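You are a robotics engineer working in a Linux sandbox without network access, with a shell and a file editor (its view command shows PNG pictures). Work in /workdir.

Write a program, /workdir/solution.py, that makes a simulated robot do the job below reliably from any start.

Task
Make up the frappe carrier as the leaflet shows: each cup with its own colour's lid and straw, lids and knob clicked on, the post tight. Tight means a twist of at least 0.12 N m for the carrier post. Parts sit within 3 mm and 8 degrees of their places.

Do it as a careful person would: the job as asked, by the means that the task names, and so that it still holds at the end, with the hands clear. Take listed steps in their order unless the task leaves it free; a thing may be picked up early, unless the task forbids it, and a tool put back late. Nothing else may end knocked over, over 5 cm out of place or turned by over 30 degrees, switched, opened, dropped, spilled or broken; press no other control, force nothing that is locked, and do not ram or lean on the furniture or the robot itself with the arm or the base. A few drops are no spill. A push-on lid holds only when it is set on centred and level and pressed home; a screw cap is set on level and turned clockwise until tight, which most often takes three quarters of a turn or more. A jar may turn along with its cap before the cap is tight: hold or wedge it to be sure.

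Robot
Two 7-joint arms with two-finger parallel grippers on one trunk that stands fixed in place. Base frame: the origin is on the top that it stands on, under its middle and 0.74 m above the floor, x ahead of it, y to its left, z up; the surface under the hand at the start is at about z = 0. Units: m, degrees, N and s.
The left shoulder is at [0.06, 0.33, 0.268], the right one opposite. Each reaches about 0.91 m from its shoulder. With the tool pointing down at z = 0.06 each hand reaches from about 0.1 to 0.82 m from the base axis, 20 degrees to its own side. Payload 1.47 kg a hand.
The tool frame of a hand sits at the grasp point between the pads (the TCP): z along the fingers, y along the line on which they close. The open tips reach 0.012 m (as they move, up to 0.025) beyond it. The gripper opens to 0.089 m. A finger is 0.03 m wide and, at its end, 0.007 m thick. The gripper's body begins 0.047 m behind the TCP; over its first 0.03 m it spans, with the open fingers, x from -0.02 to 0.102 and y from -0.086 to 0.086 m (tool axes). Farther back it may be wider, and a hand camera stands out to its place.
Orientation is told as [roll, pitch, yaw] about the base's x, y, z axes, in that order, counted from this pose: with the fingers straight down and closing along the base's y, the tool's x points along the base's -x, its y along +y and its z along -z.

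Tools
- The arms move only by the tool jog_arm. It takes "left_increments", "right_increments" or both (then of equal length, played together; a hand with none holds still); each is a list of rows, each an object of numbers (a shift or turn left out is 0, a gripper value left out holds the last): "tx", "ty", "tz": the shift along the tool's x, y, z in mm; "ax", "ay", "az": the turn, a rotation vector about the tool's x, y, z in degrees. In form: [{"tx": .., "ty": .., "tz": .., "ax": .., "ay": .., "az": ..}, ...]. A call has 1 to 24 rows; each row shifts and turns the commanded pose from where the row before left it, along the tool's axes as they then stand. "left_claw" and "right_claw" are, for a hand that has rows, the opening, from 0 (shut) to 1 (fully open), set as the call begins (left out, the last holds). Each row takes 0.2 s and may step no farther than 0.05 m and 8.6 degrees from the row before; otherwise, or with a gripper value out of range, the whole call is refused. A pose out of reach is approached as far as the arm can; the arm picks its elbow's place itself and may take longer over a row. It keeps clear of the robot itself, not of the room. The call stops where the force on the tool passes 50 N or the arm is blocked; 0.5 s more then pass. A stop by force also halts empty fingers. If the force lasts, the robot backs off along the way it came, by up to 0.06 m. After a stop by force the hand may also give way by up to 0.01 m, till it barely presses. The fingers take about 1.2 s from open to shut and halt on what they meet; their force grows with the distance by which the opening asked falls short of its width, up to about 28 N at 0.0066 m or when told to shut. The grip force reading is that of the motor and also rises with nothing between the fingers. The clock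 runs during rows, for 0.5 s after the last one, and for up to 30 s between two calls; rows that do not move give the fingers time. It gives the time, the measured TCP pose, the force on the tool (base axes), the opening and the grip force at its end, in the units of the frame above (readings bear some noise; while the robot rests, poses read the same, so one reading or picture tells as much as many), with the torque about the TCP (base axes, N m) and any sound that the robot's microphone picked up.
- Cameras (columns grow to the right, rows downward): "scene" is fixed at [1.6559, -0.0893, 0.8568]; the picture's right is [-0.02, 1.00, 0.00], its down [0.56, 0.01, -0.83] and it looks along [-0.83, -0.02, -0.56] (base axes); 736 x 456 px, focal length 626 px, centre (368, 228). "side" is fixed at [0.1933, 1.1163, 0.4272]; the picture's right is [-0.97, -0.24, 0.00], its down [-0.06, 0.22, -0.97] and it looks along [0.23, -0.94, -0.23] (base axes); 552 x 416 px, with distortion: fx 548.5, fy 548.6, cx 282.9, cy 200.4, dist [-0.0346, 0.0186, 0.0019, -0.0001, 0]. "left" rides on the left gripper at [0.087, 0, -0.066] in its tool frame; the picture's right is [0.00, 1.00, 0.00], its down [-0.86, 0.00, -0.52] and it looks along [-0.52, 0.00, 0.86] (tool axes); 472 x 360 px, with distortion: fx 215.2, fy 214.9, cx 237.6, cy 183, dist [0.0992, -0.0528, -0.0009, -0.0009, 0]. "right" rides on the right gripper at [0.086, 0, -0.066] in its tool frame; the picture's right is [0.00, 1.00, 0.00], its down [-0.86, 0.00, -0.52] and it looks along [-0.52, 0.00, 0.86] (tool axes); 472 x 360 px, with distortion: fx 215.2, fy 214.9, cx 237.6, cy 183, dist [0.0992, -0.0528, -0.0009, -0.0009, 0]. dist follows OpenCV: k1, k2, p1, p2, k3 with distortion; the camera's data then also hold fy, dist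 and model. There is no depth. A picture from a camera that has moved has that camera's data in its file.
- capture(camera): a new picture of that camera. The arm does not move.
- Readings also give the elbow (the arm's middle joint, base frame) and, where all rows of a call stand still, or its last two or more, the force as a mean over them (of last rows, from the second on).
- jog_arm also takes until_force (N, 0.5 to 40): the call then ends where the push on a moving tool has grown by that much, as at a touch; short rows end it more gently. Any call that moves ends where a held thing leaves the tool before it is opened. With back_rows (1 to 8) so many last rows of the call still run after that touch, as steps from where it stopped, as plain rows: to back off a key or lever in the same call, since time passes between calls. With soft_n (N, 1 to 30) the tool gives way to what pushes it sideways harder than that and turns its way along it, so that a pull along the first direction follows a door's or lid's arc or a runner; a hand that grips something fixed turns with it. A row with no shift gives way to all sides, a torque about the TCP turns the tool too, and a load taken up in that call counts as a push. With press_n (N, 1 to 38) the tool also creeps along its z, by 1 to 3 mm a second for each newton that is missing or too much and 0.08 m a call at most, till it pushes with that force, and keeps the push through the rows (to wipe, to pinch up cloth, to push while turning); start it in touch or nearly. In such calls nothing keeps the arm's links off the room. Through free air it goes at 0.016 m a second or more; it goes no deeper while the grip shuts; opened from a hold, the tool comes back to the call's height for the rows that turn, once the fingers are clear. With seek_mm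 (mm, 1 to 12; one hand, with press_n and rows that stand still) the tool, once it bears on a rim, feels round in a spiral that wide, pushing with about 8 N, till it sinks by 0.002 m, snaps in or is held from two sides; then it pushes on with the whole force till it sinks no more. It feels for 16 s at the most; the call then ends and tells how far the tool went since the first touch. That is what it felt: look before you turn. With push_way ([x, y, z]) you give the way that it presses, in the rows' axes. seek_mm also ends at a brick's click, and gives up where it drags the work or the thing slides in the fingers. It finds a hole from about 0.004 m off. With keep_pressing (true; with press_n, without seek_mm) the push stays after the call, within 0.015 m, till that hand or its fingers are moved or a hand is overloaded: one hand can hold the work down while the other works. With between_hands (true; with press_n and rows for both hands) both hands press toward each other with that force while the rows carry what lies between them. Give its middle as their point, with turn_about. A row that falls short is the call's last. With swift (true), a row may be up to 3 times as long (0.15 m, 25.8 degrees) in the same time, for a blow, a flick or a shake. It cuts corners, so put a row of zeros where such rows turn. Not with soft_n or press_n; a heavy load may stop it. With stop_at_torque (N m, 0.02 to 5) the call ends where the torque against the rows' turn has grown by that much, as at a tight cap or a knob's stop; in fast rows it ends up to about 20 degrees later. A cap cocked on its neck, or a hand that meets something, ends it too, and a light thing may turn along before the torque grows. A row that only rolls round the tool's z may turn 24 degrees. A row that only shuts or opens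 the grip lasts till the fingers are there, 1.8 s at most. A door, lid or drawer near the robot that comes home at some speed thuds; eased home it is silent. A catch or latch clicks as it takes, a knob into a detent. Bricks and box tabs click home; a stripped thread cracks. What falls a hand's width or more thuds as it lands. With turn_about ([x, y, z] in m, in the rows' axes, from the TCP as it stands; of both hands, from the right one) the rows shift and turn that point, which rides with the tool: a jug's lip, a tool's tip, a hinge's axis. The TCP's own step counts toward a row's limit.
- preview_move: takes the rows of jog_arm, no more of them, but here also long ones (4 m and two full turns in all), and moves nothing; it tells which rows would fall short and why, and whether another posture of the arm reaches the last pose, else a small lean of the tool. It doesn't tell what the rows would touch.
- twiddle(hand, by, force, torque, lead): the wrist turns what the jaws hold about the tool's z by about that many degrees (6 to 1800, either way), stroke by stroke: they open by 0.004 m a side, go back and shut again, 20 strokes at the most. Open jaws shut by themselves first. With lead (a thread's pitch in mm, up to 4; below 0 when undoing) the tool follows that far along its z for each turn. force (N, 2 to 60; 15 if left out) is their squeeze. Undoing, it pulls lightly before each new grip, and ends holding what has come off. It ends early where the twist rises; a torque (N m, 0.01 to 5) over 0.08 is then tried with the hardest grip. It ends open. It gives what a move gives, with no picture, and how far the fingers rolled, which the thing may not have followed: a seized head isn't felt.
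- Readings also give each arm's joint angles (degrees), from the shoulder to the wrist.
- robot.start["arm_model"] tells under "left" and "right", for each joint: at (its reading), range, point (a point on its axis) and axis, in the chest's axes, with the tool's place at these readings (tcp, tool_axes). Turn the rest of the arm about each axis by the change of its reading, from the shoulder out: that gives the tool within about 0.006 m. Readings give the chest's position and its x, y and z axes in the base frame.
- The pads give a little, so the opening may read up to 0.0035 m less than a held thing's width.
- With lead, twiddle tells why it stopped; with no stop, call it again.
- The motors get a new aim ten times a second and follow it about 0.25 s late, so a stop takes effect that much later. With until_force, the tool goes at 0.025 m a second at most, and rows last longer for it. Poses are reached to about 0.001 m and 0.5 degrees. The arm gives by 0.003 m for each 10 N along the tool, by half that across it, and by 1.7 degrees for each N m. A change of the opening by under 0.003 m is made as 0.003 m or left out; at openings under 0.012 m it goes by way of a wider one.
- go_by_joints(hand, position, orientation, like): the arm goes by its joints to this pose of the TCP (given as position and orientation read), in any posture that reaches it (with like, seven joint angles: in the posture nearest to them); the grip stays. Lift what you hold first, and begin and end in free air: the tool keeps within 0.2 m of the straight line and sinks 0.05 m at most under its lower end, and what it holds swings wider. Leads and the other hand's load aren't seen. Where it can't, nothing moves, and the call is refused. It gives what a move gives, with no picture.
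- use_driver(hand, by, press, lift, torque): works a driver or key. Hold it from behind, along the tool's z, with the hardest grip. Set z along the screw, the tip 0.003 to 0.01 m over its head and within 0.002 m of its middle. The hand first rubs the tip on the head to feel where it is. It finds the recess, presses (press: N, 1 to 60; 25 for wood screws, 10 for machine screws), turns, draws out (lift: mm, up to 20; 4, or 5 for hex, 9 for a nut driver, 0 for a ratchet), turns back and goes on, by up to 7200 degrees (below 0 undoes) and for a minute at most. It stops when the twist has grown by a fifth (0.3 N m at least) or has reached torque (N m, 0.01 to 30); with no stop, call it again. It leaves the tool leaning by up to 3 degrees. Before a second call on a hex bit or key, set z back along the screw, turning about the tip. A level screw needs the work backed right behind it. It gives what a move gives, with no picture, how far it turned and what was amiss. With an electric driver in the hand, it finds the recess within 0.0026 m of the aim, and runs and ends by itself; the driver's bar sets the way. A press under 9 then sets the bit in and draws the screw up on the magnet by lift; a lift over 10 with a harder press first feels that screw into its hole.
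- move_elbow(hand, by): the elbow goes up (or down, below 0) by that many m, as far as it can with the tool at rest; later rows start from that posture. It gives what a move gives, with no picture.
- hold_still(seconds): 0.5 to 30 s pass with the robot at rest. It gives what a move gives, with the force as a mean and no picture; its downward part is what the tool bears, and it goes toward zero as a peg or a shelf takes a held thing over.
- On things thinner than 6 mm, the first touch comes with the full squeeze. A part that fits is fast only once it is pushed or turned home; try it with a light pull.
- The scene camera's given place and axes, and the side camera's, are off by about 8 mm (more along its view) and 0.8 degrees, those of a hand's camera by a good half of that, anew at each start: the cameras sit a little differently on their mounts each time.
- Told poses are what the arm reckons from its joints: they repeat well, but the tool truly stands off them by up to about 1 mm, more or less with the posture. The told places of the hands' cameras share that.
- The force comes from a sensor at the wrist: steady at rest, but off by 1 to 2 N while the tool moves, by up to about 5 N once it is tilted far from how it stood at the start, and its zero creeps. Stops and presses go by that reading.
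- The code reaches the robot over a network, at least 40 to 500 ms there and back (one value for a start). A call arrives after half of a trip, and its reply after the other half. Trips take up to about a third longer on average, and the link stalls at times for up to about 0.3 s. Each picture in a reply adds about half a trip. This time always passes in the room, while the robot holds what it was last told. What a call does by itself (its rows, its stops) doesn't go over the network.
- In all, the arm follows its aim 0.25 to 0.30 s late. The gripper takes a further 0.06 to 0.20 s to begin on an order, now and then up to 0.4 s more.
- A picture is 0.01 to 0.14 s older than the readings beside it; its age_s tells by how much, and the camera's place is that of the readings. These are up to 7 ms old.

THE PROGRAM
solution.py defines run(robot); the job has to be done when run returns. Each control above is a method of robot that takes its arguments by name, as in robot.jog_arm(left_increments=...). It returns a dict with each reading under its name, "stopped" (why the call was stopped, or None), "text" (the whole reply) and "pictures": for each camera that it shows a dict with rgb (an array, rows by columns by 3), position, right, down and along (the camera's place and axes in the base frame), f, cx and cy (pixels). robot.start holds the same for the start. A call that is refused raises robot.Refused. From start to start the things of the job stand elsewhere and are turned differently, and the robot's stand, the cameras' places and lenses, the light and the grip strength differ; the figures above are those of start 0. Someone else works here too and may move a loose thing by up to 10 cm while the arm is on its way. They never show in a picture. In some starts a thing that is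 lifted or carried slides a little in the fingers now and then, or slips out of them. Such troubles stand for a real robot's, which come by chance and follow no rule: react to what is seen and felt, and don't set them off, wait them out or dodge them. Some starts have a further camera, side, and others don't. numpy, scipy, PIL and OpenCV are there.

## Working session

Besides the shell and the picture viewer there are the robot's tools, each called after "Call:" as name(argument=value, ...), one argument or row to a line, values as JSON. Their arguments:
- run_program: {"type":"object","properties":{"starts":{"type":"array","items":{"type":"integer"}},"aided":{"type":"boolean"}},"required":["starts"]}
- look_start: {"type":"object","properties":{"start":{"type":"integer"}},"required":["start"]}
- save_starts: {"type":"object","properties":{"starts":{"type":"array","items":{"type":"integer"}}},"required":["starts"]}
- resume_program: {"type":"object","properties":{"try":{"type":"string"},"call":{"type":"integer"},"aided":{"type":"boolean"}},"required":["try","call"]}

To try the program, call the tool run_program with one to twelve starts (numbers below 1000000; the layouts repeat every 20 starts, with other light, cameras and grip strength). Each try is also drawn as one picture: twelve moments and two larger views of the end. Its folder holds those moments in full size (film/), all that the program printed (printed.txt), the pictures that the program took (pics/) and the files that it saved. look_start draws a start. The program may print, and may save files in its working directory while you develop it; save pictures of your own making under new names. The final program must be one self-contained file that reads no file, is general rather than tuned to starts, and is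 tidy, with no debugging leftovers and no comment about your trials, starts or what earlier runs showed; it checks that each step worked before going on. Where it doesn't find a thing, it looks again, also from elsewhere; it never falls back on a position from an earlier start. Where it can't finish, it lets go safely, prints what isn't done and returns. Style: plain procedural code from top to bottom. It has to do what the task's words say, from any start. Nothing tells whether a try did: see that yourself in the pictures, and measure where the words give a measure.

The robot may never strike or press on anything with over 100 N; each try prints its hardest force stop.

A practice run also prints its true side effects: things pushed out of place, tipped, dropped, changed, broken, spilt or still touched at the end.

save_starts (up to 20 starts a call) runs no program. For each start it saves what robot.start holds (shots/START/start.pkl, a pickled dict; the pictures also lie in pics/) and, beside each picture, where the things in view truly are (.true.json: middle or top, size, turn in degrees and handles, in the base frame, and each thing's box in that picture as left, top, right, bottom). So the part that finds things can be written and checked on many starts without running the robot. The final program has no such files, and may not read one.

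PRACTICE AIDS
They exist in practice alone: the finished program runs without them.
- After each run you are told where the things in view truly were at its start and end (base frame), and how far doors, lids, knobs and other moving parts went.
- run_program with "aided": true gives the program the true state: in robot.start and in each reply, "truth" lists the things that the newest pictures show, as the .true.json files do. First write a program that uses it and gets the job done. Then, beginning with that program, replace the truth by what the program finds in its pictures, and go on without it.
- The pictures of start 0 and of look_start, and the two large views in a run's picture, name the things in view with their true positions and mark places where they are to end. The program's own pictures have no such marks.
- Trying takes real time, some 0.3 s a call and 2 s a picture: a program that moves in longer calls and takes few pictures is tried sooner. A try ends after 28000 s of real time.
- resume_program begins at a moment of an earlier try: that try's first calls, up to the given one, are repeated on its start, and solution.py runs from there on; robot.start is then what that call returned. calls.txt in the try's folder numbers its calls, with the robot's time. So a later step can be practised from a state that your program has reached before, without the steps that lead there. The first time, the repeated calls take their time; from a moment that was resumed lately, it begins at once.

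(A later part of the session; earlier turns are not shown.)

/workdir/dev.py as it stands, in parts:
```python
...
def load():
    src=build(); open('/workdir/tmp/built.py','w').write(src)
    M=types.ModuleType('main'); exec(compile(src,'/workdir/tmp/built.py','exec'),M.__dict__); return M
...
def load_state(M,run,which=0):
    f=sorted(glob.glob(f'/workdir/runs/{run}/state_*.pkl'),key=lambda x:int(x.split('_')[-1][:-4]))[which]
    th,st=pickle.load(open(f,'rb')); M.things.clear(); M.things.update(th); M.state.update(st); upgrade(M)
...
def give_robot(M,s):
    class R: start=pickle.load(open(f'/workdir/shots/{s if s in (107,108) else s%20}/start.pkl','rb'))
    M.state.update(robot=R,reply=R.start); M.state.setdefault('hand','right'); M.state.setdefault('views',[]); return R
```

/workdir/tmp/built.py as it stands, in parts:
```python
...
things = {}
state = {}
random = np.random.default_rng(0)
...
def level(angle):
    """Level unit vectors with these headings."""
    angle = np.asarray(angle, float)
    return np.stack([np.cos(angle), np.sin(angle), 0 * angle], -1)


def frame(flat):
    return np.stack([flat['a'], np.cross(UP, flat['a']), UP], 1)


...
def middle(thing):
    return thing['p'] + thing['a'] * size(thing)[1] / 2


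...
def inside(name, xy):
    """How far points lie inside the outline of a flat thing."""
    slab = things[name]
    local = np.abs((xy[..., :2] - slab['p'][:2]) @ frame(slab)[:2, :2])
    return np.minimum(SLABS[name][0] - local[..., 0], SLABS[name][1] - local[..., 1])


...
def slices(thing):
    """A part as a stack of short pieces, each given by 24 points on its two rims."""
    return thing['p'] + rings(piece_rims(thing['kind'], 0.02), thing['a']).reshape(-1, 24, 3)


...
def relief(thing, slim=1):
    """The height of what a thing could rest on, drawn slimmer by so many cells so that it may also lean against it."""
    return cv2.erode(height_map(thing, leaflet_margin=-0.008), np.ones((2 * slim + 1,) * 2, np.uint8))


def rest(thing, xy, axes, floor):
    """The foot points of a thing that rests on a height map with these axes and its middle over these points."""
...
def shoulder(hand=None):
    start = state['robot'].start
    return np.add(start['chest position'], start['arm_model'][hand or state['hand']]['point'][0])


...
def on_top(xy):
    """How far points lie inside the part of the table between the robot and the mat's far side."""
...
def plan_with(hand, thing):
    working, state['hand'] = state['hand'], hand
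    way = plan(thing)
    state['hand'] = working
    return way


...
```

```bash
cd /workdir; cat tmp/mg.py; echo ------; cat tmp/mgs.py; echo ------; cat mk.py; echo ------; cat wrap.py; echo -----; cat tmp/r1.py; echo ----; cat tmp/e7.py; echo ----; cat tmp/p6.py; cat env.sh
```

```text
# regression of measure_grip: mg.py tag part nparts [kinds]
from dev import *
import re,os
cv2.setNumThreads(1)
tag,part,n=sys.argv[1],int(sys.argv[2]),int(sys.argv[3]); kinds=sys.argv[4].split(',') if sys.argv[4:] else None
M=load()
if tag.startswith('old'):
    M=types.ModuleType('main'); exec(compile(open('/workdir/tmp/final_v1.py').read(),'v1','exec'),M.__dict__)
runs=sorted(f.split('/')[-2] for f in glob.glob('/workdir/runs/0[12]*/snaps.pkl') if f.split('/')[-2][:3] in(os.environ.get('RUNS') or '015,017,020').split(','))
out={}; i=0
for run in runs:
    L=open(f'/workdir/runs/{run}/log.txt').read().split('\n')
    first={int(re.search(r' v(\d+)',l).group(1)) for l,m in zip(L,L[1:]) if '= measure_grip' in l and '= grip' in m and re.search(r' v(\d+)',l)}
    for s in snaps(run):
        if s['what']!='measure_grip' or not s['truth']: continue
        kind=s['pre'][0][s['name']]['kind']
        if kinds and kind not in kinds: continue
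        i+=1
        if i%n!=part: continue
        v=restore(M,run,s); t=M.things[s['name']]; M.random=np.random.default_rng(1)
        if len(sys.argv)>5:  # sideways error
            d=float(sys.argv[5])*(-1)**i*s['tool'][1][:,1]; t['p']=t['p']+d
        sc=M.measure_grip(t,v,lifted=s['number'] not in first)
        q=true_for(M,t,s['truth'])
        e=(M.middle(t)-q['centre'])@s['tool'][1]*1000 if q else np.full(3,np.nan)
        out[run,s['number']]=(kind,s['number'] in first,sc,e,M.tilt(t['a']),q['tilt'] if q else np.nan,t['held'])
pickle.dump(out,open(f'/workdir/tmp/mg_{tag}_{part}.pkl','wb'))
------
from dev import *
R={tag:{k:v for f in glob.glob(f'/workdir/tmp/mg_{tag}_?.pkl') for k,v in pickle.load(open(f,'rb')).items()} for tag in sys.argv[1:]}
for tag,r in R.items():
    print(tag)
    for kind in sorted({v[0] for v in r.values()}):
        V=[v for v in r.values() if v[0]==kind]; E=np.array([v[3] for v in V]); n=np.linalg.norm(E,axis=1); dt=np.array([abs(v[4]-v[5]) for v in V])
        print('  %-6s n %3d score %.3f min %.2f | rms'%(kind,len(V),np.mean([v[2] for v in V]),min(v[2] for v in V)),np.sqrt(np.nanmean(E**2,0)).round(2),'>3mm',(n>3).sum(),'>5mm',(n>5).sum(),'tilt>3',(dt>3).sum())
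tags=list(R)
for k,v in R[tags[-1]].items():
    vs=[R[t][k] for t in tags if k in R[t]]
    if any(np.linalg.norm(x[3])>4 or abs(x[4]-x[5])>4 for x in vs) or np.linalg.norm(vs[0][6][0]-v[6][0])>0.003:
        print(k,v[0],v[1],' | '.join('%.2f %s %.0f/%.0f'%(x[2],x[3].round(1) if np.isfinite(x[3][0]) else (x[6][0]*1000).round(1),x[4],x[5]) for x in vs))
------
import sys; sys.path.insert(0,'/workdir')
import dev
src=dev.build(); compile(src,'x','exec')
if sys.argv[1:]==['final']: open('/workdir/solution.py','w').write(src)
else:
    extra='entry=None; drop=0\n'+(open(sys.argv[1]).read() if sys.argv[1:] else '')
    open('/workdir/solution.py','w').write("import sys\nsys.path.insert(0,'/workdir')\nimport wrap\nSRC="+repr(src)+"\n"+extra+"def run(robot):\n    wrap.run_logged(robot,SRC,entry,drop)\n")
------
# dev wrapper: runs the built program with logging (not part of the final program)
import os
os.environ['OMP_NUM_THREADS']=os.environ['OPENBLAS_NUM_THREADS']='1'
import copy,sys,time,pickle,traceback,types,builtins
sys.path.insert(0,'/workdir')
import numpy as np, cv2
cv2.setNumThreads(1)
import dev
def make(src):
    M=types.ModuleType('main'); open('built.py','w').write(src); exec(compile(src,'built.py','exec'),M.__dict__); return M
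def run_logged(robot,src,entry=None,drop=0,MOST=1,CAP=2500):
    rng=np.random.default_rng()
    M=make(src); TX=open('texts.txt','w',buffering=1); SN=[]; M.log=lambda *a: log(*a); F=open('log.txt','w',buffering=1); D={'depth':0,'truth':[],'n':0,'t0':time.time(),'view':None}
    def log(*a): print(f"{D['n']:4d} {M.state.get('reply',{}).get('clock',0):6.1f}"+' '*D['depth'],*a,file=F)
    def short(x):
        if isinstance(x,dict): return x.get('name') or 'v%s'%x.get('number')
        if isinstance(x,np.ndarray): return str(x.round(4).tolist()) if x.size<=3 else '..'
        if isinstance(x,(tuple,list)): return '('+','.join(short(y) for y in x[:4])+')'
        if isinstance(x,(float,np.floating)): return '%.4f'%x
        return str(x)
    class R:
        start=robot.start; Refused=robot.Refused
        def __getattr__(s,name):
            def f(**k):
                h=M.state.get('hand'); rows=k.get(str(h)+'_increments') or []; t=M.load() if rows else None
                if t and len(rows)>=6 and 'until_force' not in k and D.get('in_travel') and t.get('injected',0)<MOST and rng.random()<(drop.get(t['kind'],drop['else']) if drop else 0):
                    t['injected']=t.get('injected',0)+1; i=int(rng.integers(1,len(rows)-2))
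                    robot.jog_arm(**{h+'_increments':rows[:i]})
                    robot.jog_arm(**{h+'_increments':rows[i:i+3],h+'_claw':min(1,(t['width']+0.012)/0.089)}); D['n']+=2
                    k={h+'_increments':[{}],h+'_claw':0}; log('INJECT',t['name'])
                try: r=getattr(robot,name)(**k)
                finally: D['n']+=1
                if name=='capture': D['truth']=r.get('truth',[]) or []; return r
                TX.write('%d %s\n'%(D['n'],' | '.join(l for l in r['text'].split('\n') if not l.startswith(('left_','right_','chest','clock')))))
                h=M.state['hand']; rows=k.get(h+'_increments')
                log('>',name,len(rows) if rows else '',{a:round(b,2) for a,b in k.items() if isinstance(b,(int,float))} or '',r[h+'_position'],r[h+'_orientation'],'gap',r[h+'_finger_gap'],'F',r[h+'_contact_force'],'q',[round(x) for x in r[h+'_joint angles']],r.get('heard') or '',('STOP '+r['stopped']) if r['stopped'] else '')
                return r
            return f
    def err(t):
        if t['p'] is None or t['kind'] not in M.SHAPES: return ''
        q=dev.true_for(M,t,D['truth']) if D['truth'] else None
        o=f"p {t['p'].round(4)} tilt {M.tilt(t['a']):.1f}"
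        if t.get('held'): o+=f" held {(t['held'][0]*1000).round(1)} {np.degrees(np.arctan2(-t['held'][1][0],-t['held'][1][2])):.1f}"
        return o+(f" ERR {((M.middle(t)-q['centre'])*1000).round(1)} true tilt {q['tilt']}" if q else '')
    def wrap(name,pic=False):
        g=getattr(M,name)
        def f(*a,**k):
            if name not in QUIET: log(name,*[short(x) for x in a[:2]])
            if pic or name=='look_at': pre=copy.deepcopy((M.things,M.state['mount'],M.state['white'],M.state['fixtures']))
            D['depth']+=1; t0=time.process_time()
            try: r=g(*a,**k)
            finally: D['depth']-=1
            t=a[0] if a and isinstance(a[0],dict) and 'kind' in a[0] else None; extra=''
            if name=='look': D['view']=r; D['vn']=D['n']; D['k']=D.get('k',0)+1; return r
            if pic and D['view'] is not None and D['view']['tool']:
                v=D['view']; c=t or M.things['carrier']
                if c['p'] is not None: extra='m %.2f/%.1f v%d'%(*M.match(c,[v]),v['number'])
                if name=='measure_carrier': extra+=f" c {c['p'][:2].round(4)} {np.degrees(np.arctan2(c['a'][1],c['a'][0])):.2f}"
                SN.append(dict(what=name,name=c['name'],n=D['vn'],k=D['k'],number=v['number'],hand=v['hand'],tool=v['tool'],gap=v['gap'],pre=pre,truth=D['truth'])); pickle.dump(SN,open('snaps.pkl','wb'))
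                cv2.imwrite('v%03d.jpg'%v['number'],dev.draw(M,v,M.things.values(),2),[1,88])
            log('=',name,short(r),t['name'] if t else '',err(t) if t else '',extra,'cpu %.1f'%(time.process_time()-t0) if time.process_time()-t0>2 else '')
            if name=='survey':
                log('mount',{h:(m*1000).round(1).tolist() for h,m in M.state['mount'].items()},M.state['white'])
                try: D['truth']=D['all']
                except KeyError: pass
                for x in M.things.values(): log('  ',x['name'],'%.2f'%x.get('score',0),err(x) or short((x['p'],x['a'])))
            if name in('survey','bring') or name=='plan' and r is None:
                keep={k:v for k,v in M.state.items() if k not in('robot','views','reply')}
                pickle.dump((M.things,keep),open('state_%d.pkl'%D['n'],'wb'))
                if name=='bring': log('CHECKPOINT',D['n'],t['name'])
            return r
        setattr(M,name,f)
    QUIET={'look','adopt','measure_grip','measure_carrier','plan','measure_seat','sits','locate','find'}
    for n in 'survey seek take plan set_down line_up lower feel_for_seat press press_knob sits calibrate give_up tighten put_in recover bring adopt look look_at find look_over go_ready has_moved in_the_way grip'.split():
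        if hasattr(M,n): wrap(n)
    for n in 'locate measure_grip measure_carrier measure_seat study'.split(): wrap(n,True)
    tr=M.travel
    def travel(*a,**k):
        D['in_travel']=1
        try: return tr(*a,**k)
        finally: D['in_travel']=0
    M.travel=travel
    br=M.bring; tk=M.take
    class Abort(Exception): pass
    def take(t):
        if drop and (M.state['reply']['clock']-D['t_part']>480 or D['noway']>=2): raise Abort
        try: return tk(t)
        except RuntimeError as e:
            D['noway']+='no way' in str(e) or 'nowhere' in str(e); raise
    M.take=take
    def bring(t):
        D['t_part']=M.state['reply']['clock']; D['noway']=0; below=M.seat_of(t)
        if drop and D['t_part']>CAP: raise RuntimeError('dev time cap')
        try:
            if not(below and below.get('failed')): br(t)
        except Abort: pass
        except Exception:
            log(traceback.format_exc()); builtins.print(traceback.format_exc()[-400:])
            M.give_up()
        if not t['placed'] and drop:
            log('FAILED',t['name']); builtins.print('FAILED',t['name']); t['placed']=t['failed']=True
            if t['p'] is None: t['p'],t['a']=np.array([-0.2,0.7,0]),M.UP
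    M.bring=bring
    if drop and drop.get('force'):
        names=['knob','milk pot 2','milk pot 4','sugar tin','coffee tin','red straw','red cup','blue lid']; pick=[rng.choice(names[:5]) if rng.random()<drop['force'] else None,rng.choice(names[1:]) if rng.random()<drop['force'] else None]
        ch=M.choose_hand
        def choose_hand(t):
            if t['name']==pick[0]:
                w=M.plan_with('left',t)
                if w: log('FORCE left'); M.change_to('left'); D['forced']=t; return w
            if t['name']==pick[1] and t is M.state['due']: pick[1]=None; log('FORCE aside'); return None
            return ch(t)
        M.choose_hand=choose_hand; sd=M.set_down
        def set_down(t,*a):
            if t['name']==pick[0]: pick[0]=None
            return sd(t,*a)
        M.set_down=set_down
    rv=M.review
    def review(views,target=None):
        rv(views,target)
        if len(views)>1: log('REVIEW',' '.join('%s %.2f/%.1f'%(t['name'].replace('milk ',''),*M.match(t,views)) for t in M.parts() if t['placed'] and not t.get('failed')))
    M.review=review
    D['all']=robot.start.get('truth') or []
    def pr(*a):
        log('PRINT',*a)
        if not drop or 'slipped' not in a[0]: builtins.print(*a)
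    M.print=pr
    try: (entry or (lambda M,r:M.run(r)))(M,R())
    except Exception: log(traceback.format_exc()); builtins.print(traceback.format_exc()[-600:])
    import resource; log('END cpu %.0f real %.0f rss %.0f'%(time.process_time(),time.time()-D['t0'],resource.getrusage(0).ru_maxrss/1000))
-----
def entry(M,robot):
    import pickle,numpy as np,dev
    now=robot.start; type(robot).start=pickle.load(open('/workdir/shots/108/start.pkl','rb'))
    dev.load_state(M,'020_start108',0); M.state.update(robot=robot,reply=now,views=[],hand='right')
    t=M.things['post']; t['p']=M.goal(t)[0]; t.update(gap=0.034,width=0.02,moved=M.state['count'])
    tk=M.take; n=[0]
    def take(t):
        n[0]+=1
        if n[0]>4: raise SystemExit
        return tk(t)
    M.take=take
    try: M.bring(t)
    except SystemExit: pass
----
def entry(M,robot):
    import os
    s=int(os.getcwd().split('start')[-1])
    np_=M.next_part
    if s==108:
        br=M.bring
        def bring(t):
            if t['kind']!='post': raise RuntimeError('dev stop')
            br(t)
        M.bring=bring
    tk=M.take; n=[0]
    def take(t):
        if n[0]>=2: raise SystemExit
        try: return tk(t)
        except RuntimeError as e:
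            n[0]+='no way' in str(e); raise
    M.take=take
    try: M.run(robot)
    except SystemExit: pass
----
from dev import *
M=load(); load_state(M,'020_start107',-5); give_robot(M,107); M.state.update(barred=[])
t=M.things['red straw']; t['p'],t['a']=pickle.load(open('tmp/straw107.pkl','rb')); t.update(placed=False); M.state['due']=t
print([(x['name'],x['placed']) for x in M.things.values() if x['kind']=='straw'])
for hand in('right',):
    M.state['hand']=hand; maps=M.obstacles(t)
    feet,axes,w,gaps,own,fit=M.holds('straw'); print(len(feet))
    places,turns=M.tool_poses(t['p'],t['a'],feet,axes)
    ok=np.flatnonzero((turns[:,2,2]<0.04)&(np.abs(turns[:,2,1])<0.75)); c=np.zeros(5,int); rows=[]
    joints,easy,pts=M.postures(places[ok],turns[ok]); room=M.arm_headroom(maps,pts)
    for j,i in enumerate(ok):
        tips,body=M.hand_points(round(float(gaps[i//24]),3))
        ht=M.headroom(maps[2],M.carried(tips,places[i:i+1],turns[i:i+1]))[0]; hb=M.headroom(maps[4],M.carried(body,places[i:i+1],turns[i:i+1]))[0]
        c+=[1,ht>=-0.001,ht>=-0.001 and hb>=0.005,ht>=-0.001 and hb>=0.005 and easy[j],ht>=-0.001 and hb>=0.005 and easy[j] and room[j]>-0.02]
        rows.append((-min(ht+0.001,hb-0.005).round(4),ht.round(4),hb.round(4),round(float(M.tilt(-turns[i][:,2]))),round(turns[i][2,1],2),places[i].round(3).tolist(),own[i//24].round(1),joints[j].round().astype(int).tolist(),easy[j],round(room[j],3)))
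    print(hand,c); [print(*x) for x in sorted(rows)[:25]]
    print(M.plan(t) is not None)
export OMP_NUM_THREADS=1 OPENBLAS_NUM_THREADS=1 PYTHONPATH=/workdir:$PYTHONPATH
```

```bash
cd /workdir; cat dev.py; ls runs | tail -40; df -h . | tail -1; diff <(python3 - <<'E'
print(open('tmp/final_v1.py').read(),end='')
E
) <(cat src/a_kit.py src/b_see.py src/c_arm.py src/d_look.py src/e_job.py) | head -120
```

```text
import sys,glob,pickle,time,types,json
sys.path.insert(0,'/workdir')
import numpy as np, cv2
from tools import sheet,truth,start
np.set_printoptions(precision=4,suppress=True,linewidth=200)
def build():
    return ''.join(open(f).read() for f in sorted(glob.glob('/workdir/src/[a-z]_*.py')))
def load():
    src=build(); open('/workdir/tmp/built.py','w').write(src)
    M=types.ModuleType('main'); exec(compile(src,'/workdir/tmp/built.py','exec'),M.__dict__); return M
def tool_of(M,pic):
    C=np.stack([pic['right'],pic['down'],pic['along']],1)
    s,c=np.sin(np.radians(31)),np.cos(np.radians(31))
    Ct=np.array([[0,1,0],[-c,0,-s],[-s,0,c]]).T
    R=C@Ct.T
    return np.array(pic['position'])-R@[0.086,0,-0.066],R
def survey_views(M,run):
    return [M.make_view(h,r['pictures'][h],tool_of(M,r['pictures'][h]) if h!='scene' else None,0.0887) for h,r in pickle.load(open(f'/workdir/runs/{run}/log.pkl','rb')) if h!='left']
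def draw(M,view,ths,sc=2,cov=None):
    o=cv2.resize(np.clip(view['image'][:,:,::-1]*1.2,0,255).astype(np.uint8),None,fx=sc,fy=sc,interpolation=cv2.INTER_CUBIC)
    for t in ths:
        if t['p'] is None or t['kind']=='rack': continue
        X,T,w,paints=M.outline(t['kind'],t['p'][None],t['a'][None],M.camera(view)[0],120 if t['kind'] in M.SHAPES else 300)
        uv=M.project(view,X); hid=M.sample(M.cover(view,t),uv,9)[0]<X[0,:,2]
        for (x,y),k,h in zip(uv[0,:-len(paints)],w[0],hid):
            if k>0 and abs(x)<2000 and abs(y)<2000: cv2.circle(o,(int(round((x+0.5)*sc-0.5)),int(round((y+0.5)*sc-0.5))),1 if sc>2 else 0,(0,255,0) if h else (255,0,255),-1)
    if cov is not None:
        m=cv2.resize((M.cover(view,cov)>5).astype(np.uint8),None,fx=sc,fy=sc); o[cv2.morphologyEx(m,cv2.MORPH_GRADIENT,np.ones((2,2)))>0]=(0,255,255)
    return o
def true_for(M,t,T):
    key={'cup':t['colour']+' frappe cup','straw':t['colour']+' drinking straw','pot':'milk portion pot','tin':t['name'],'knob':'carrying knob','post':'carrier post'}.get(t['kind'])
    c=[x for x in T if x['name']==key]
    if not c or t['p'] is None: return None
    return min(c,key=lambda x:np.linalg.norm(x['centre']-M.middle(t)))
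def pic_of(run,n,hand='right'):
    from PIL import Image
    import os
    f=sorted([x for x in glob.glob(f'/workdir/runs/{run}/pics/*.png') if not os.path.basename(x).startswith('000')],key=lambda x:int(os.path.basename(x).split('_')[0]))[n-1]
    d=json.load(open(f[:-3]+'json')); d['rgb']=np.array(Image.open(f).convert('RGB')); return d
def snaps(run): return pickle.load(open(f'/workdir/runs/{run}/snaps.pkl','rb'))
def restore(M,run,s):
    import copy
    th,mount,white,fx=copy.deepcopy(s['pre']); M.things.clear(); M.things.update(th); M.state.update(mount=mount,white=white,fixtures=fx,hand=s['hand'])
    upgrade(M)
    v=M.make_view(s['hand'],pic_of(run,s.get('k',s['number']),s['hand']),s['tool'],s['gap']); v['number']=s['number']
    for t in M.parts():
        if t.get('held'): v['load']=M.slices(t)
    return v
def all_views(M,run,upto=99):
    import os
    n=len([x for x in glob.glob(f'/workdir/runs/{run}/pics/*.png') if not os.path.basename(x).startswith('000')]); out=[]
    for k in range(2,min(n,upto)+1):
        p=pic_of(run,k)
        if p['rgb'].shape[1]!=472: continue
        v=M.make_view('right',p,tool_of(M,p),0.0887); v['number']=k; out.append(v)
    return out
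def load_state(M,run,which=0):
    f=sorted(glob.glob(f'/workdir/runs/{run}/state_*.pkl'),key=lambda x:int(x.split('_')[-1][:-4]))[which]
    th,st=pickle.load(open(f,'rb')); M.things.clear(); M.things.update(th); M.state.update(st); upgrade(M)
def upgrade(M):
    for t in M.things.values():
        for k,v in dict(held=None,placed=False,score=0,moved=0,studied=0,faint=False,tries=0).items(): t.setdefault(k,v)
        if t['kind']=='post': t['colour']='steel'
        if t['kind']=='pot': t.setdefault('well',M.POT_WELLS[int(t['name'][-1])-1])
def give_robot(M,s):
    class R: start=pickle.load(open(f'/workdir/shots/{s if s in (107,108) else s%20}/start.pkl','rb'))
    M.state.update(robot=R,reply=R.start); M.state.setdefault('hand','right'); M.state.setdefault('views',[]); return R
015_start46
015_start47
015_start48
015_start49
015_start50
015_start51
015_start53
015_start55
016_start0
016_start11
016_start3
016_start9
017_start61
017_start62
017_start64
017_start66
017_start72
017_start73
017_start74
017_start75
017_start76
017_start77
017_start78
017_start79
018_start100
018_start101
018_start102
018_start103
018_start104
018_start105
018_start106
018_start107
018_start108
018_start109
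018_start110
018_start111
019_start108
020_start107
020_start108
022_start108
/dev/vda        252G  5.2G   76G   7% /
49a50
> PROFILES['post top'] = [(0, 0.146, 0, None), (0.01, 0.146, 0, None), *PROFILES['post'][2:]]
169a171,178
> def front_strip():
>     """The strip of bare table along the mat's far side, as short pieces."""
>     mat = things['mat']
>     away = np.sign(mat['p'] @ frame(mat)[:, 1])
>     piece = np.array(list(itertools.product((0, 0.1), away * (SLABS['mat'][1] + np.array([0, 0.028])), (0.004, -0.025))))
>     return [mat['p'] + (piece + [x, 0, 0]) @ frame(mat).T for x in np.arange(-0.6, 0.55, 0.1)]
> 
> 
328a338,339
>     for piece in front_strip() if thing['kind'] == 'post' and not thing['held'] else []:  # It looks like a post that lies.
>         fill(heights, project(view, piece), 9)
985,986c996,997
<     """Takes the hand out to its own side and back."""
<     heading = 2.2 * np.sign(shoulder()[1])
---
>     """Takes the hand out to its own side: the left one back over the floor, the right one over the leaflet."""
>     heading = {'left': 2.2, 'right': -0.9}[state['hand']]
1294c1305
<     slides = np.array([0.003 * across, 0.008 * np.cross(turn[:, 1], across)])
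---
>     slides = np.array([0.003 * across, 0.008 * np.cross(turn[:, 1], across), 0.001 * turn[:, 1]])
1296c1307
<     unlikely = (0.06, 0.03 if lifted else 0.06, 0.08 if hangs else 0.05)
---
>     unlikely = (0.06, 0.03 if lifted else 0.06, 0.02, 0.08 if hangs else 0.05)
1298,1303c1309,1314
<     slips = np.outer(np.maximum(0, np.arange(-6, 4.2 * lifted, 0.1)), [0, 1, 0])
<     for spread, count in ((1, 3000), (0.35, 900), (0.12, 450)):
<         noise = random.normal(size=(count, 3)) * spread * random.choice([0, 0.5, 1, 1.4], (count, 3))
<         slips = np.vstack([slips, np.resize(slips, (count, 3)) + noise])
<         swivel = turned(play * slips[:, 2:] * turn[:, 1])
<         feet, axes = pivot + swivel @ (thing['p'] - pivot) + slips[:, :2] @ slides, swivel @ thing['a']
---
>     slips = np.outer(np.maximum(0, np.arange(-6, 4.2 * lifted, 0.1)), [0, 1, 0, 0])
>     for spread, count in ((1, 3600), (0.35, 900), (0.12, 450)):
>         noise = random.normal(size=(count, 4)) * spread * random.choice([0, 0.5, 1, 1.4], (count, 4))
>         slips = np.vstack([slips, np.resize(slips, (count, 4)) + noise])
>         swivel = turned(play * slips[:, 3:] * turn[:, 1])
>         feet, axes = pivot + swivel @ (thing['p'] - pivot) + slips[:, :3] @ slides, swivel @ thing['a']
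1306a1318,1320
>         if thing['kind'] == 'post':  # Its sides look the same however far it has slid.
>             top, shown = rate(dict(thing, kind='post top'), feet, axes, [view], [hidden], 60)
>             scores += 0.6 * (top - 0.35) * shown
1709,1710c1723,1725
<     if thing['kind'] != 'straw' or not follow([aim(thing, spot + 0.008 * UP, UP)], step=0.005, until_force=4):
<         follow([aim(thing, spot - 0.004 * UP, UP)], step=0.0012, until_force=3)
---
>     touched = thing['kind'] == 'straw' and follow([aim(thing, spot + 0.008 * UP, UP)], step=0.005, until_force=4)
>     if not touched and not follow([aim(thing, spot - 0.004 * UP, UP)], step=0.0012, until_force=3) and thing['kind'] in FASTENED:
>         return False
1740,1742c1755,1758
<         if 'torque asked' in str(call('twiddle', hand=state['hand'], by=turn, lead=1.25, torque=0.17)['stopped']):
<             return True
<     return False
---
>         stopped = str(call('twiddle', hand=state['hand'], by=turn, lead=1.25, torque=0.17)['stopped'])
>         if 'torque asked' in stopped or 'nothing' in stopped:
>             break
>     return 'torque asked' in stopped
```

```bash
cd /workdir; . ./env.sh; (RUNS=017 timeout 550 python3 tmp/mg.py oldall 0 1 pot,tin,cup,straw,lid > tmp/mg_o.txt 2>&1 &) ; RUNS=017 timeout 550 python3 tmp/mg.py newall 0 1 pot,tin,cup,straw,lid > tmp/mg_n.txt 2>&1; sleep 2; cat tmp/mg_o.txt tmp/mg_n.txt | tail; python3 tmp/mgs.py oldall newall | head -60
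```

```text
oldall
  cup    n 124 score 0.718 min 0.50 | rms [0.8  0.72 0.69] >3mm 1 >5mm 0 tilt>3 0
  lid    n 120 score 0.634 min 0.34 | rms [nan nan nan] >3mm 0 >5mm 0 tilt>3 0
  pot    n 104 score 0.718 min 0.60 | rms [1.98 0.77 1.64] >3mm 10 >5mm 4 tilt>3 13
  straw  n  49 score 0.726 min 0.45 | rms [0.75 0.75 0.66] >3mm 1 >5mm 0 tilt>3 0
  tin    n  48 score 0.640 min 0.51 | rms [0.83 0.75 0.54] >3mm 0 >5mm 0 tilt>3 0
newall
  cup    n 124 score 0.724 min 0.52 | rms [0.82 0.77 0.73] >3mm 1 >5mm 0 tilt>3 0
  lid    n 120 score 0.635 min 0.34 | rms [nan nan nan] >3mm 0 >5mm 0 tilt>3 0
  pot    n 104 score 0.719 min 0.60 | rms [1.93 0.82 1.58] >3mm 9 >5mm 4 tilt>3 7
  straw  n  49 score 0.731 min 0.44 | rms [0.76 0.8  0.64] >3mm 1 >5mm 0 tilt>3 0
  tin    n  48 score 0.643 min 0.53 | rms [0.89 0.79 0.58] >3mm 0 >5mm 0 tilt>3 0
('017_start61', 29) pot True 0.69 [ 1.1 -0.1 -0.1] 7/0 | 0.66 [-0.3  0.2  0.2] 1/0
('017_start61', 30) pot False 0.63 [0.6 0.8 0.3] 1/7 | 0.79 [-0.4 -0.8 -0.1] 3/7
('017_start61', 60) cup False 0.50 [2.1 0.  2.1] 87/86 | 0.74 [ 1.8 -1.  -1.4] 87/86
('017_start72', 36) pot False 0.77 [-1.1  1.1 -0.2] 1/5 | 0.77 [-1.1  1.1 -0.2] 1/5
('017_start72', 44) pot False 0.80 [-1.2  0.8  3.2] 0/0 | 0.78 [0.2 1.  0.3] 0/0
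('017_start73', 46) pot False 0.79 [-6.   0.1  4.7] 0/3 | 0.79 [-4.1  0.6  3.5] 0/3
('017_start73', 47) pot False 0.86 [-15.4  -0.9  10.3] 0/3 | 0.86 [-15.4  -0.9  10.4] 0/3
('017_start73', 55) pot True 0.82 [-1.3 -0.8 -1.1] 48/43 | 0.82 [-1.3 -0.8 -1.1] 48/43
('017_start73', 56) pot False 0.75 [-3.5  1.6  2.8] 0/5 | 0.75 [-3.5  1.6  2.8] 0/5
('017_start74', 36) pot True 0.68 [-1.2 -0.4  0.7] 5/0 | 0.65 [-0.9 -0.7 -0.2] 0/0
('017_start74', 37) pot False 0.75 [-1.1 -0.4  1.5] 0/5 | 0.75 [-1.1 -0.4  1.5] 0/5
('017_start74', 44) tin True 0.51 [-0.5  0.1 -0.1] 1/0 | 0.53 [ 1.8 -0.5 -0.9] 3/0
('017_start75', 44) pot False 0.77 [-2.9 -0.2  3.9] 0/3 | 0.79 [-2.8  0.2  4.1] 0/3
('017_start75', 45) pot False 0.80 [-2.9  0.2  4. ] 1/2 | 0.80 [-2.8  0.3  4. ] 1/2
('017_start75', 52) pot False 0.83 [-3.2  0.5  4.2] 0/1 | 0.83 [-3.4  0.6  4.4] 0/1
('017_start75', 53) pot False 0.84 [-3.1  0.7  4.4] 1/1 | 0.84 [-3.1  0.7  4.4] 1/1
('017_start75', 56) tin True 0.60 [-0.3  1.1 -0.8] 0/0 | 0.62 [ 1.   1.3 -1.8] 3/0
('017_start77', 37) pot False 0.64 [ 2.3 -0.7 -1.2] 0/10 | 0.63 [ 2.3 -0.7 -1.3] 0/10
('017_start79', 28) pot True 0.61 [-0.  -0.1  0.1] 6/0 | 0.64 [-0.1 -0.7  0.5] 3/0
('017_start79', 29) pot False 0.73 [-1.8 -0.5  0.3] 0/6 | 0.72 [-1.1 -0.5 -0.7] 1/6
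/workdir/tmp/mgs.py:7: RuntimeWarning: Mean of empty slice
  print('  %-6s n %3d score %.3f min %.2f | rms'%(kind,len(V),np.mean([v[2] for v in V]),min(v[2] for v in V)),np.sqrt(np.nanmean(E**2,0)).round(2),'>3mm',(n>3).sum(),'>5mm',(n>5).sum(),'tilt>3',(dt>3).sum())
```

```bash
cd /workdir; for r in runs/015_*; do echo "== $r"; grep -E "INJECT|FAILED|PRINT" $r/log.txt | grep -v "slipped out" | cut -c1-130 | awk '{ $1=""; print }' | uniq -c -f1 | head -40; done | grep -E "==|FAILED|no way|nowhere|made out|cap" | head -120; cat tmp/T.py
```

```text
== runs/015_start41
      1  912.2 FAILED milk pot 3
      7  1017.9 PRINT sugar tin: the sugar tin can't be made out
      1  1240.6 FAILED sugar tin
      1  2543.3 PRINT Stopping: dev time cap
== runs/015_start43
      2  2406.6 PRINT blue straw: there is no way to take the blue straw
      1  2474.6 FAILED blue straw
== runs/015_start44
      3  1746.4 PRINT green straw: the green straw is nowhere to be seen
      1  1989.8 FAILED green straw
== runs/015_start45
      1  987.9 PRINT coffee tin: the coffee tin is nowhere to be seen
      1  1327.9 PRINT coffee tin: the coffee tin is nowhere to be seen
      1  1354.9 FAILED coffee tin
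      1  2490.2 PRINT green straw: the green straw is nowhere to be seen
      1  2623.4 PRINT Stopping: dev time cap
== runs/015_start46
      2  1182.7 PRINT red cup: the red cup is nowhere to be seen
      1  1306.4 FAILED red cup
      1  3017.4 FAILED yellow straw
      1  3017.4 PRINT Stopping: dev time cap
== runs/015_start47
      1  2033.3 FAILED yellow straw
== runs/015_start48
== runs/015_start49
== runs/015_start50
      1  1747.1 FAILED red lid
      1  2039.2 FAILED red straw
== runs/015_start51
      1  1226.0 PRINT yellow lid: the yellow lid can't be made out
      1  1590.4 FAILED yellow lid
      1  1739.4 FAILED yellow straw
== runs/015_start53
      7  741.2 PRINT sugar tin: the sugar tin can't be made out
      1  952.8 FAILED sugar tin
      2  1718.7 PRINT yellow lid: there is no way to take the yellow lid
      1  1784.0 FAILED yellow lid
      1  2177.8 PRINT red straw: there is no way to take the red straw
      1  2242.2 FAILED yellow straw
== runs/015_start55
      2  1366.0 PRINT red cup: the red cup is nowhere to be seen
      1  1489.6 FAILED red cup
import sys,glob,re
tot={}
for d in sorted(glob.glob(f'/workdir/runs/{sys.argv[1]}_*')):
    cur=None; o=[]; 
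    for l in open(d+'/log.txt'):
        m=re.match(r'\s*(\d+)\s+([\d.]+)\s+(.*)',l)
        if not m: continue
        n,t,x=int(m[1]),float(m[2]),m[3]
        if x.startswith('bring '): cur=dict(name=x[6:].strip(),n=n,t=t,inj=0,slip=0,take=0,ok=True); o.append(cur)
        if x.startswith('END'): end=x
        if not cur: continue
        cur['t1']=t
        if x.startswith('INJECT'): cur['inj']+=1
        if x.startswith('PRINT') and ('slipped' in x or 'left the tool' in x): cur['slip']+=1
        if x.startswith('take '): cur['take']+=1
        if x.startswith('FAILED') and cur['name'] in x: cur['ok']=False
    print(d.split('_')[-1],end,'|',' '.join(f"{'' if c['ok'] else '**'}{c['name'].replace('milk ','').replace(' ','')}@{c['n']}:{c['t1']-c['t']:.0f}s{'i'*c['inj']}{'s'*(c['slip']-c['inj'])}t{c['take']}" for c in o))
    for c in o:
        k=c['name'].split()[1] if ' ' in c['name'] else c['name']; e=tot.setdefault((k,c['slip']>0),[0,0,0]); e[0]+=1; e[1]+=not c['ok']; e[2]+=c['t1']-c['t']
for k in sorted(tot): print(k,'n %d failed %d mean %.0fs'%(tot[k][0],tot[k][1],tot[k][2]/tot[k][0]))
```

```bash
cd /workdir; for k in 102 107 108 109 110 111; do echo "== $k"; uniq -c runs/018_start$k/printed.txt | cut -c1-150 | head -24; done; for r in runs/017_*; do echo "== $r"; grep PRINT $r/log.txt | cut -c1-140; done
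```

```text
== 102
      1 milk pot 3: the milk pot 3 slipped out of the fingers
      1 red cup: the red cup slipped out of the fingers
      1 blue cup: the blue cup slipped out of the fingers
      2 yellow straw: the yellow straw slipped out of the fingers
      5 yellow straw: the arm was stopped: it fell short
      1 All parts are in place.
== 107
      1 milk pot 4: the milk pot 4 slipped out of the fingers
      1 The red cup did not go in; trying again.
      1 red straw: the red straw slipped out of the fingers
     27 red straw: there is no way to take the red straw
      1 Not done: red straw
== 108
      2 post: the fingers did not close on the post
      1 post: the fingers met something on their way to the post
      7 post: the fingers did not close on the post
      2 Only 0 of 3 pictures were taken: the arm was stopped: it fell short
      2 Only 0 of 1 pictures were taken: the arm was stopped: it fell short
      2 Only 0 of 2 pictures were taken: the arm was stopped: it fell short
      1 post: the post is nowhere to be seen
      1 Only 0 of 3 pictures were taken: there is no place to look from
      1 post: the post is nowhere to be seen
      1 yellow cup: what the fingers held doesn't look like the yellow cup
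      1 All parts are in place.
== 109
      1 blue cup: the blue cup slipped out of the fingers
      1 red lid: the red lid slipped out of the fingers
      1 red straw: the red straw slipped out of the fingers
      1 All parts are in place.
== 110
      1 sugar tin: the sugar tin slipped out of the fingers
      1 coffee tin: the coffee tin slipped out of the fingers
      1 green cup: the arm was stopped: it fell short
      1 All parts are in place.
== 111
      3 The sugar tin did not go in; trying again.
      1 All parts are in place.
== runs/017_start61
 536 1401.3 PRINT All parts are in place.
== runs/017_start62
 157  454.5  PRINT milk pot 3: the milk pot 3 slipped out of the fingers
 542 1403.4  PRINT blue lid: the blue lid slipped out of the fingers
 675 1738.2 PRINT All parts are in place.
== runs/017_start64
 528 1335.5 PRINT All parts are in place.
== runs/017_start66
 505 1244.2 PRINT All parts are in place.
== runs/017_start72
  95  307.0  PRINT milk pot 1: the fingers did not close on the milk pot 1
 584 1427.1 PRINT All parts are in place.
== runs/017_start73
  42  140.8  PRINT post: the post slipped out of the fingers
 340  924.3  PRINT green cup: the arm was stopped: it fell short
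 343  929.5  PRINT green cup: the arm was stopped: it fell short
 541 1407.0  PRINT red straw: the red straw slipped out of the fingers
 703 1829.4 PRINT All parts are in place.
== runs/017_start74
 371  984.0  PRINT green lid: there is no way to take the green lid
 389 1044.0  PRINT green lid: there is no way to take the green lid
 549 1422.2 PRINT All parts are in place.
== runs/017_start75
  49  144.1   PRINT The post did not go in; trying again.
  69  255.9  PRINT knob: the fingers did not close on the knob
 429 1073.8  PRINT yellow lid: the yellow lid slipped out of the fingers
 514 1273.4  PRINT blue lid: the blue lid slipped out of the fingers
 644 1593.1 PRINT All parts are in place.
== runs/017_start76
 162  488.4  PRINT milk pot 4: the milk pot 4 slipped out of the fingers
 426 1149.2  PRINT blue lid: the blue lid slipped out of the fingers
 558 1512.6 PRINT All parts are in place.
== runs/017_start77
 501 1393.7 PRINT All parts are in place.
== runs/017_start78
 560 1386.3 PRINT All parts are in place.
== runs/017_start79
 477 1181.3 PRINT All parts are in place.
```

```bash
cd /workdir; . ./env.sh; python3 tmp/p6.py | cut -c1-220; ls runs/020_start107/ | head -30
```

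```text
[('red straw', False), ('yellow straw', False), ('green straw', False), ('blue straw', False)]
1212
right [8862    8    0    0    0]
0.0019 -0.0029 0.0121 15 -0.26 [0.479, -0.363, 0.025] 2.2 [0, 16, 0, 134, -23, 38, -138] True 0.112
0.0019 -0.0029 0.0121 15 0.26 [0.479, -0.363, 0.025] 2.2 [0, 16, 0, 134, -23, 38, 42] True 0.112
0.0021 -0.0031 0.0053 15 -0.26 [0.453, -0.352, 0.025] 2.0 [2, 13, 0, 139, -24, 36, -136] True 0.112
0.0021 -0.0031 0.0053 15 0.26 [0.453, -0.352, 0.025] 2.0 [2, 13, 0, 139, -24, 36, 44] True 0.112
0.0028 -0.0038 0.0131 15 -0.26 [0.479, -0.363, 0.025] 1.2 [0, 16, 0, 134, -23, 38, -138] True 0.112
0.0028 -0.0038 0.0131 15 0.26 [0.479, -0.363, 0.025] 1.2 [0, 16, 0, 134, -23, 38, 42] True 0.112
0.0038 -0.0048 0.0166 24 -0.26 [0.479, -0.362, 0.027] 2.6 [-1, 27, 0, 116, -7, 61, -152] False 0.105
0.0038 -0.0048 0.0166 24 0.26 [0.479, -0.362, 0.027] 2.6 [-1, 27, 0, 116, -7, 61, 28] True 0.105
0.004 -0.005 0.0076 24 -0.26 [0.453, -0.352, 0.027] 2.3 [0, 23, 0, 122, -7, 59, -151] False 0.105
0.004 -0.005 0.0076 24 0.26 [0.453, -0.352, 0.027] 2.3 [0, 23, 0, 122, -7, 59, 29] True 0.105
0.0047 -0.0057 0.003 33 0.26 [0.482, -0.364, 0.026] 2.6 [-3, 34, 0, 104, -3, 74, 25] True 0.094
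0.0047 -0.0057 0.0128 33 -0.26 [0.482, -0.364, 0.026] 2.6 [-3, 34, 0, 104, -3, 74, -155] False 0.094
0.0047 -0.0057 0.0157 24 -0.26 [0.479, -0.362, 0.027] 1.6 [-1, 27, 0, 116, -7, 61, -152] False 0.105
0.0047 -0.0057 0.0157 24 0.26 [0.479, -0.362, 0.027] 1.6 [-1, 27, 0, 116, -7, 61, 28] True 0.105
0.0049 -0.0059 0.0028 33 0.26 [0.456, -0.354, 0.026] 2.3 [-2, 30, 0, 111, -3, 71, 25] True 0.094
0.0049 -0.0059 0.0052 24 -0.26 [0.453, -0.352, 0.027] 1.3 [0, 23, 0, 122, -7, 59, -151] False 0.105
0.0049 -0.0059 0.0052 24 0.26 [0.453, -0.352, 0.027] 1.3 [0, 23, 0, 122, -7, 59, 29] True 0.105
0.0049 -0.0059 0.0104 33 -0.26 [0.456, -0.354, 0.026] 2.3 [-2, 30, 0, 111, -3, 71, -155] False 0.094
0.0053 -0.0063 0.0053 30 -0.5 [0.481, -0.358, 0.023] 2.2 [8, 23, 0, 126, -34, 52, -125] True 0.095
0.0053 -0.0063 0.0053 30 0.5 [0.481, -0.358, 0.023] 2.2 [8, 23, 0, 126, -34, 52, 55] True 0.095
0.0055 -0.0065 0.0021 21 -0.26 [0.473, -0.361, 0.025] 2.2 [-1, 12, 0, 144, -53, 24, -112] True 0.106
0.0055 -0.0065 0.007 21 0.26 [0.473, -0.361, 0.025] 2.2 [-1, 12, 0, 144, -53, 24, 68] True 0.106
0.0055 -0.0065 0.0129 30 -0.5 [0.455, -0.348, 0.023] 2.0 [9, 19, 0, 131, -34, 51, -123] True 0.095
0.0055 -0.0065 0.0129 30 0.5 [0.455, -0.348, 0.023] 2.0 [9, 19, 0, 131, -34, 51, 57] True 0.095
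0.0056 -0.0066 0.003 33 0.26 [0.482, -0.364, 0.026] 1.6 [-3, 34, 0, 104, -3, 74, 25] True 0.094
False
built.py
calls.txt
film
film.png
log.txt
pics
printed.txt
snaps.pkl
solution.py
state_114.pkl
state_132.pkl
state_208.pkl
state_226.pkl
state_245.pkl
state_264.pkl
state_292.pkl
state_31.pkl
state_310.pkl
state_338.pkl
state_362.pkl
state_391.pkl
state_429.pkl
state_451.pkl
state_472.pkl
state_492.pkl
state_513.pkl
state_53.pkl
state_534.pkl
state_78.pkl
state_96.pkl
```

```bash
cd /workdir; . ./env.sh; cat > tmp/mc1.py <<'E'
# Monte Carlo: which resting straws can't be taken
from dev import *
cv2.setNumThreads(1)
part=int(sys.argv[1]); M=load(); out=[]; rng=np.random.default_rng(part); t0=time.time()
runs=[r for r in sorted(glob.glob('runs/017_*'))][part::2]
for run in runs:
    run=run.split('/')[-1]; s=int(run.split('start')[1]); load_state(M,run,-3); give_robot(M,s); M.state.update(barred=[],hand='right')
    t=[x for x in M.things.values() if x['kind']=='straw' and not x['placed']][0]; M.state['due']=t; fl=M.relief(t)
    a,b=t['p'][:2].copy(),M.things['carrier']['p'][:2]; n=0
    while n<14:
        xy=a+(b-a)*rng.uniform(0,1)+rng.normal(size=2)*0.13; ax=M.level(rng.uniform(0,6.28))
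        # roll until stopped
        d=np.cross(M.UP,ax)[:2]*rng.choice([-1,1]); 
        if M.rest(t,xy[None],ax[None],fl)[0,2]>0.0125 or M.on_top(xy)<0: continue
        roll=rng.exponential(0.08)
        for k in range(int(roll/0.002)):
            z0=M.rest(t,xy[None],ax[None],fl)[0,2]
            if M.rest(t,(xy+d*0.004)[None],ax[None],fl)[0,2]>z0+0.001: break
            xy=xy+d*0.002
        if M.on_top(xy)<-0.03: continue
        n+=1; t['p'],t['a']=M.rest(t,xy[None],ax[None],fl)[0],ax
        if min(np.linalg.norm(M.slices(t).reshape(-1,3)[:,:2]-c[:2],axis=1).min()-c[2] for c in M.STAND+[(*M.shoulder(h)[:2],0.06) for h in M.OTHER])<0: continue
        w=[M.plan_with('right',t) is not None]; w.append(w[0] or M.plan_with('left',t) is not None)
        out.append((run,t['name'],t['p'],t['a'],w)); 
        if not w[1]: print(run,M.middle(t).round(3),ax.round(2),'mat',M.inside('mat',xy).round(3),'carrier',M.inside('carrier',xy).round(3),'leaf',((M.middle(t)-M.things['leaflet']['p'])@M.frame(M.things['leaflet'])).round(3),flush=True)
pickle.dump(out,open(f'tmp/mc1_{part}.pkl','wb'))
print(len(out),np.mean([o[4] for o in out],0),time.time()-t0)
E
(timeout 560 python3 tmp/mc1.py 0 > tmp/mc0.txt 2>&1 &); timeout 560 python3 tmp/mc1.py 1 > tmp/mc1.txt 2>&1; sleep 15; cat tmp/mc0.txt tmp/mc1.txt
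```

```text
017_start61 [0.131 0.101 0.012] [ 0.89 -0.46  0.  ] mat 0.075 carrier -0.22 leaf [ 0.579 -0.277  0.012]
017_start64 [ 0.357 -0.036  0.012] [0.64 0.77 0.  ] mat 0.136 carrier -0.011 leaf [ 0.337 -0.272  0.012]
017_start78 [0.463 0.007 0.012] [ 0.79 -0.61  0.  ] mat 0.078 carrier -0.014 leaf [ 0.344 -0.309  0.012]
80 [0.95   0.9625] 96.35630083084106
017_start62 [0.394 0.007 0.012] [0.6 0.8 0. ] mat 0.143 carrier -0.016 leaf [ 0.405 -0.235  0.012]
017_start62 [0.12  0.067 0.004] [-0.73  0.68  0.  ] mat -0.008 carrier -0.252 leaf [ 0.628 -0.065  0.004]
017_start66 [0.048 0.239 0.004] [0.83 0.55 0.  ] mat -0.126 carrier -0.428 leaf [ 0.813 -0.053  0.004]
017_start73 [ 0.346 -0.071  0.012] [ 0.62 -0.79  0.  ] mat 0.055 carrier -0.004 leaf [ 0.341 -0.147  0.012]
017_start73 [ 0.384 -0.016  0.012] [-0.7  -0.71  0.  ] mat 0.121 carrier -0.006 leaf [ 0.349 -0.214  0.012]
017_start75 [ 0.383 -0.103  0.012] [ 0.7  -0.72  0.  ] mat 0.058 carrier -0.005 leaf [ 0.292 -0.178  0.012]
017_start77 [0.116 0.199 0.008] [0.99 0.1  0.  ] mat -0.048 carrier -0.349 leaf [ 0.787 -0.16   0.008]
017_start79 [0.112 0.177 0.012] [0.29 0.96 0.  ] mat 0.015 carrier -0.286 leaf [ 0.665 -0.178  0.012]
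81 [0.8642 0.9012] 119.9029529094696
```

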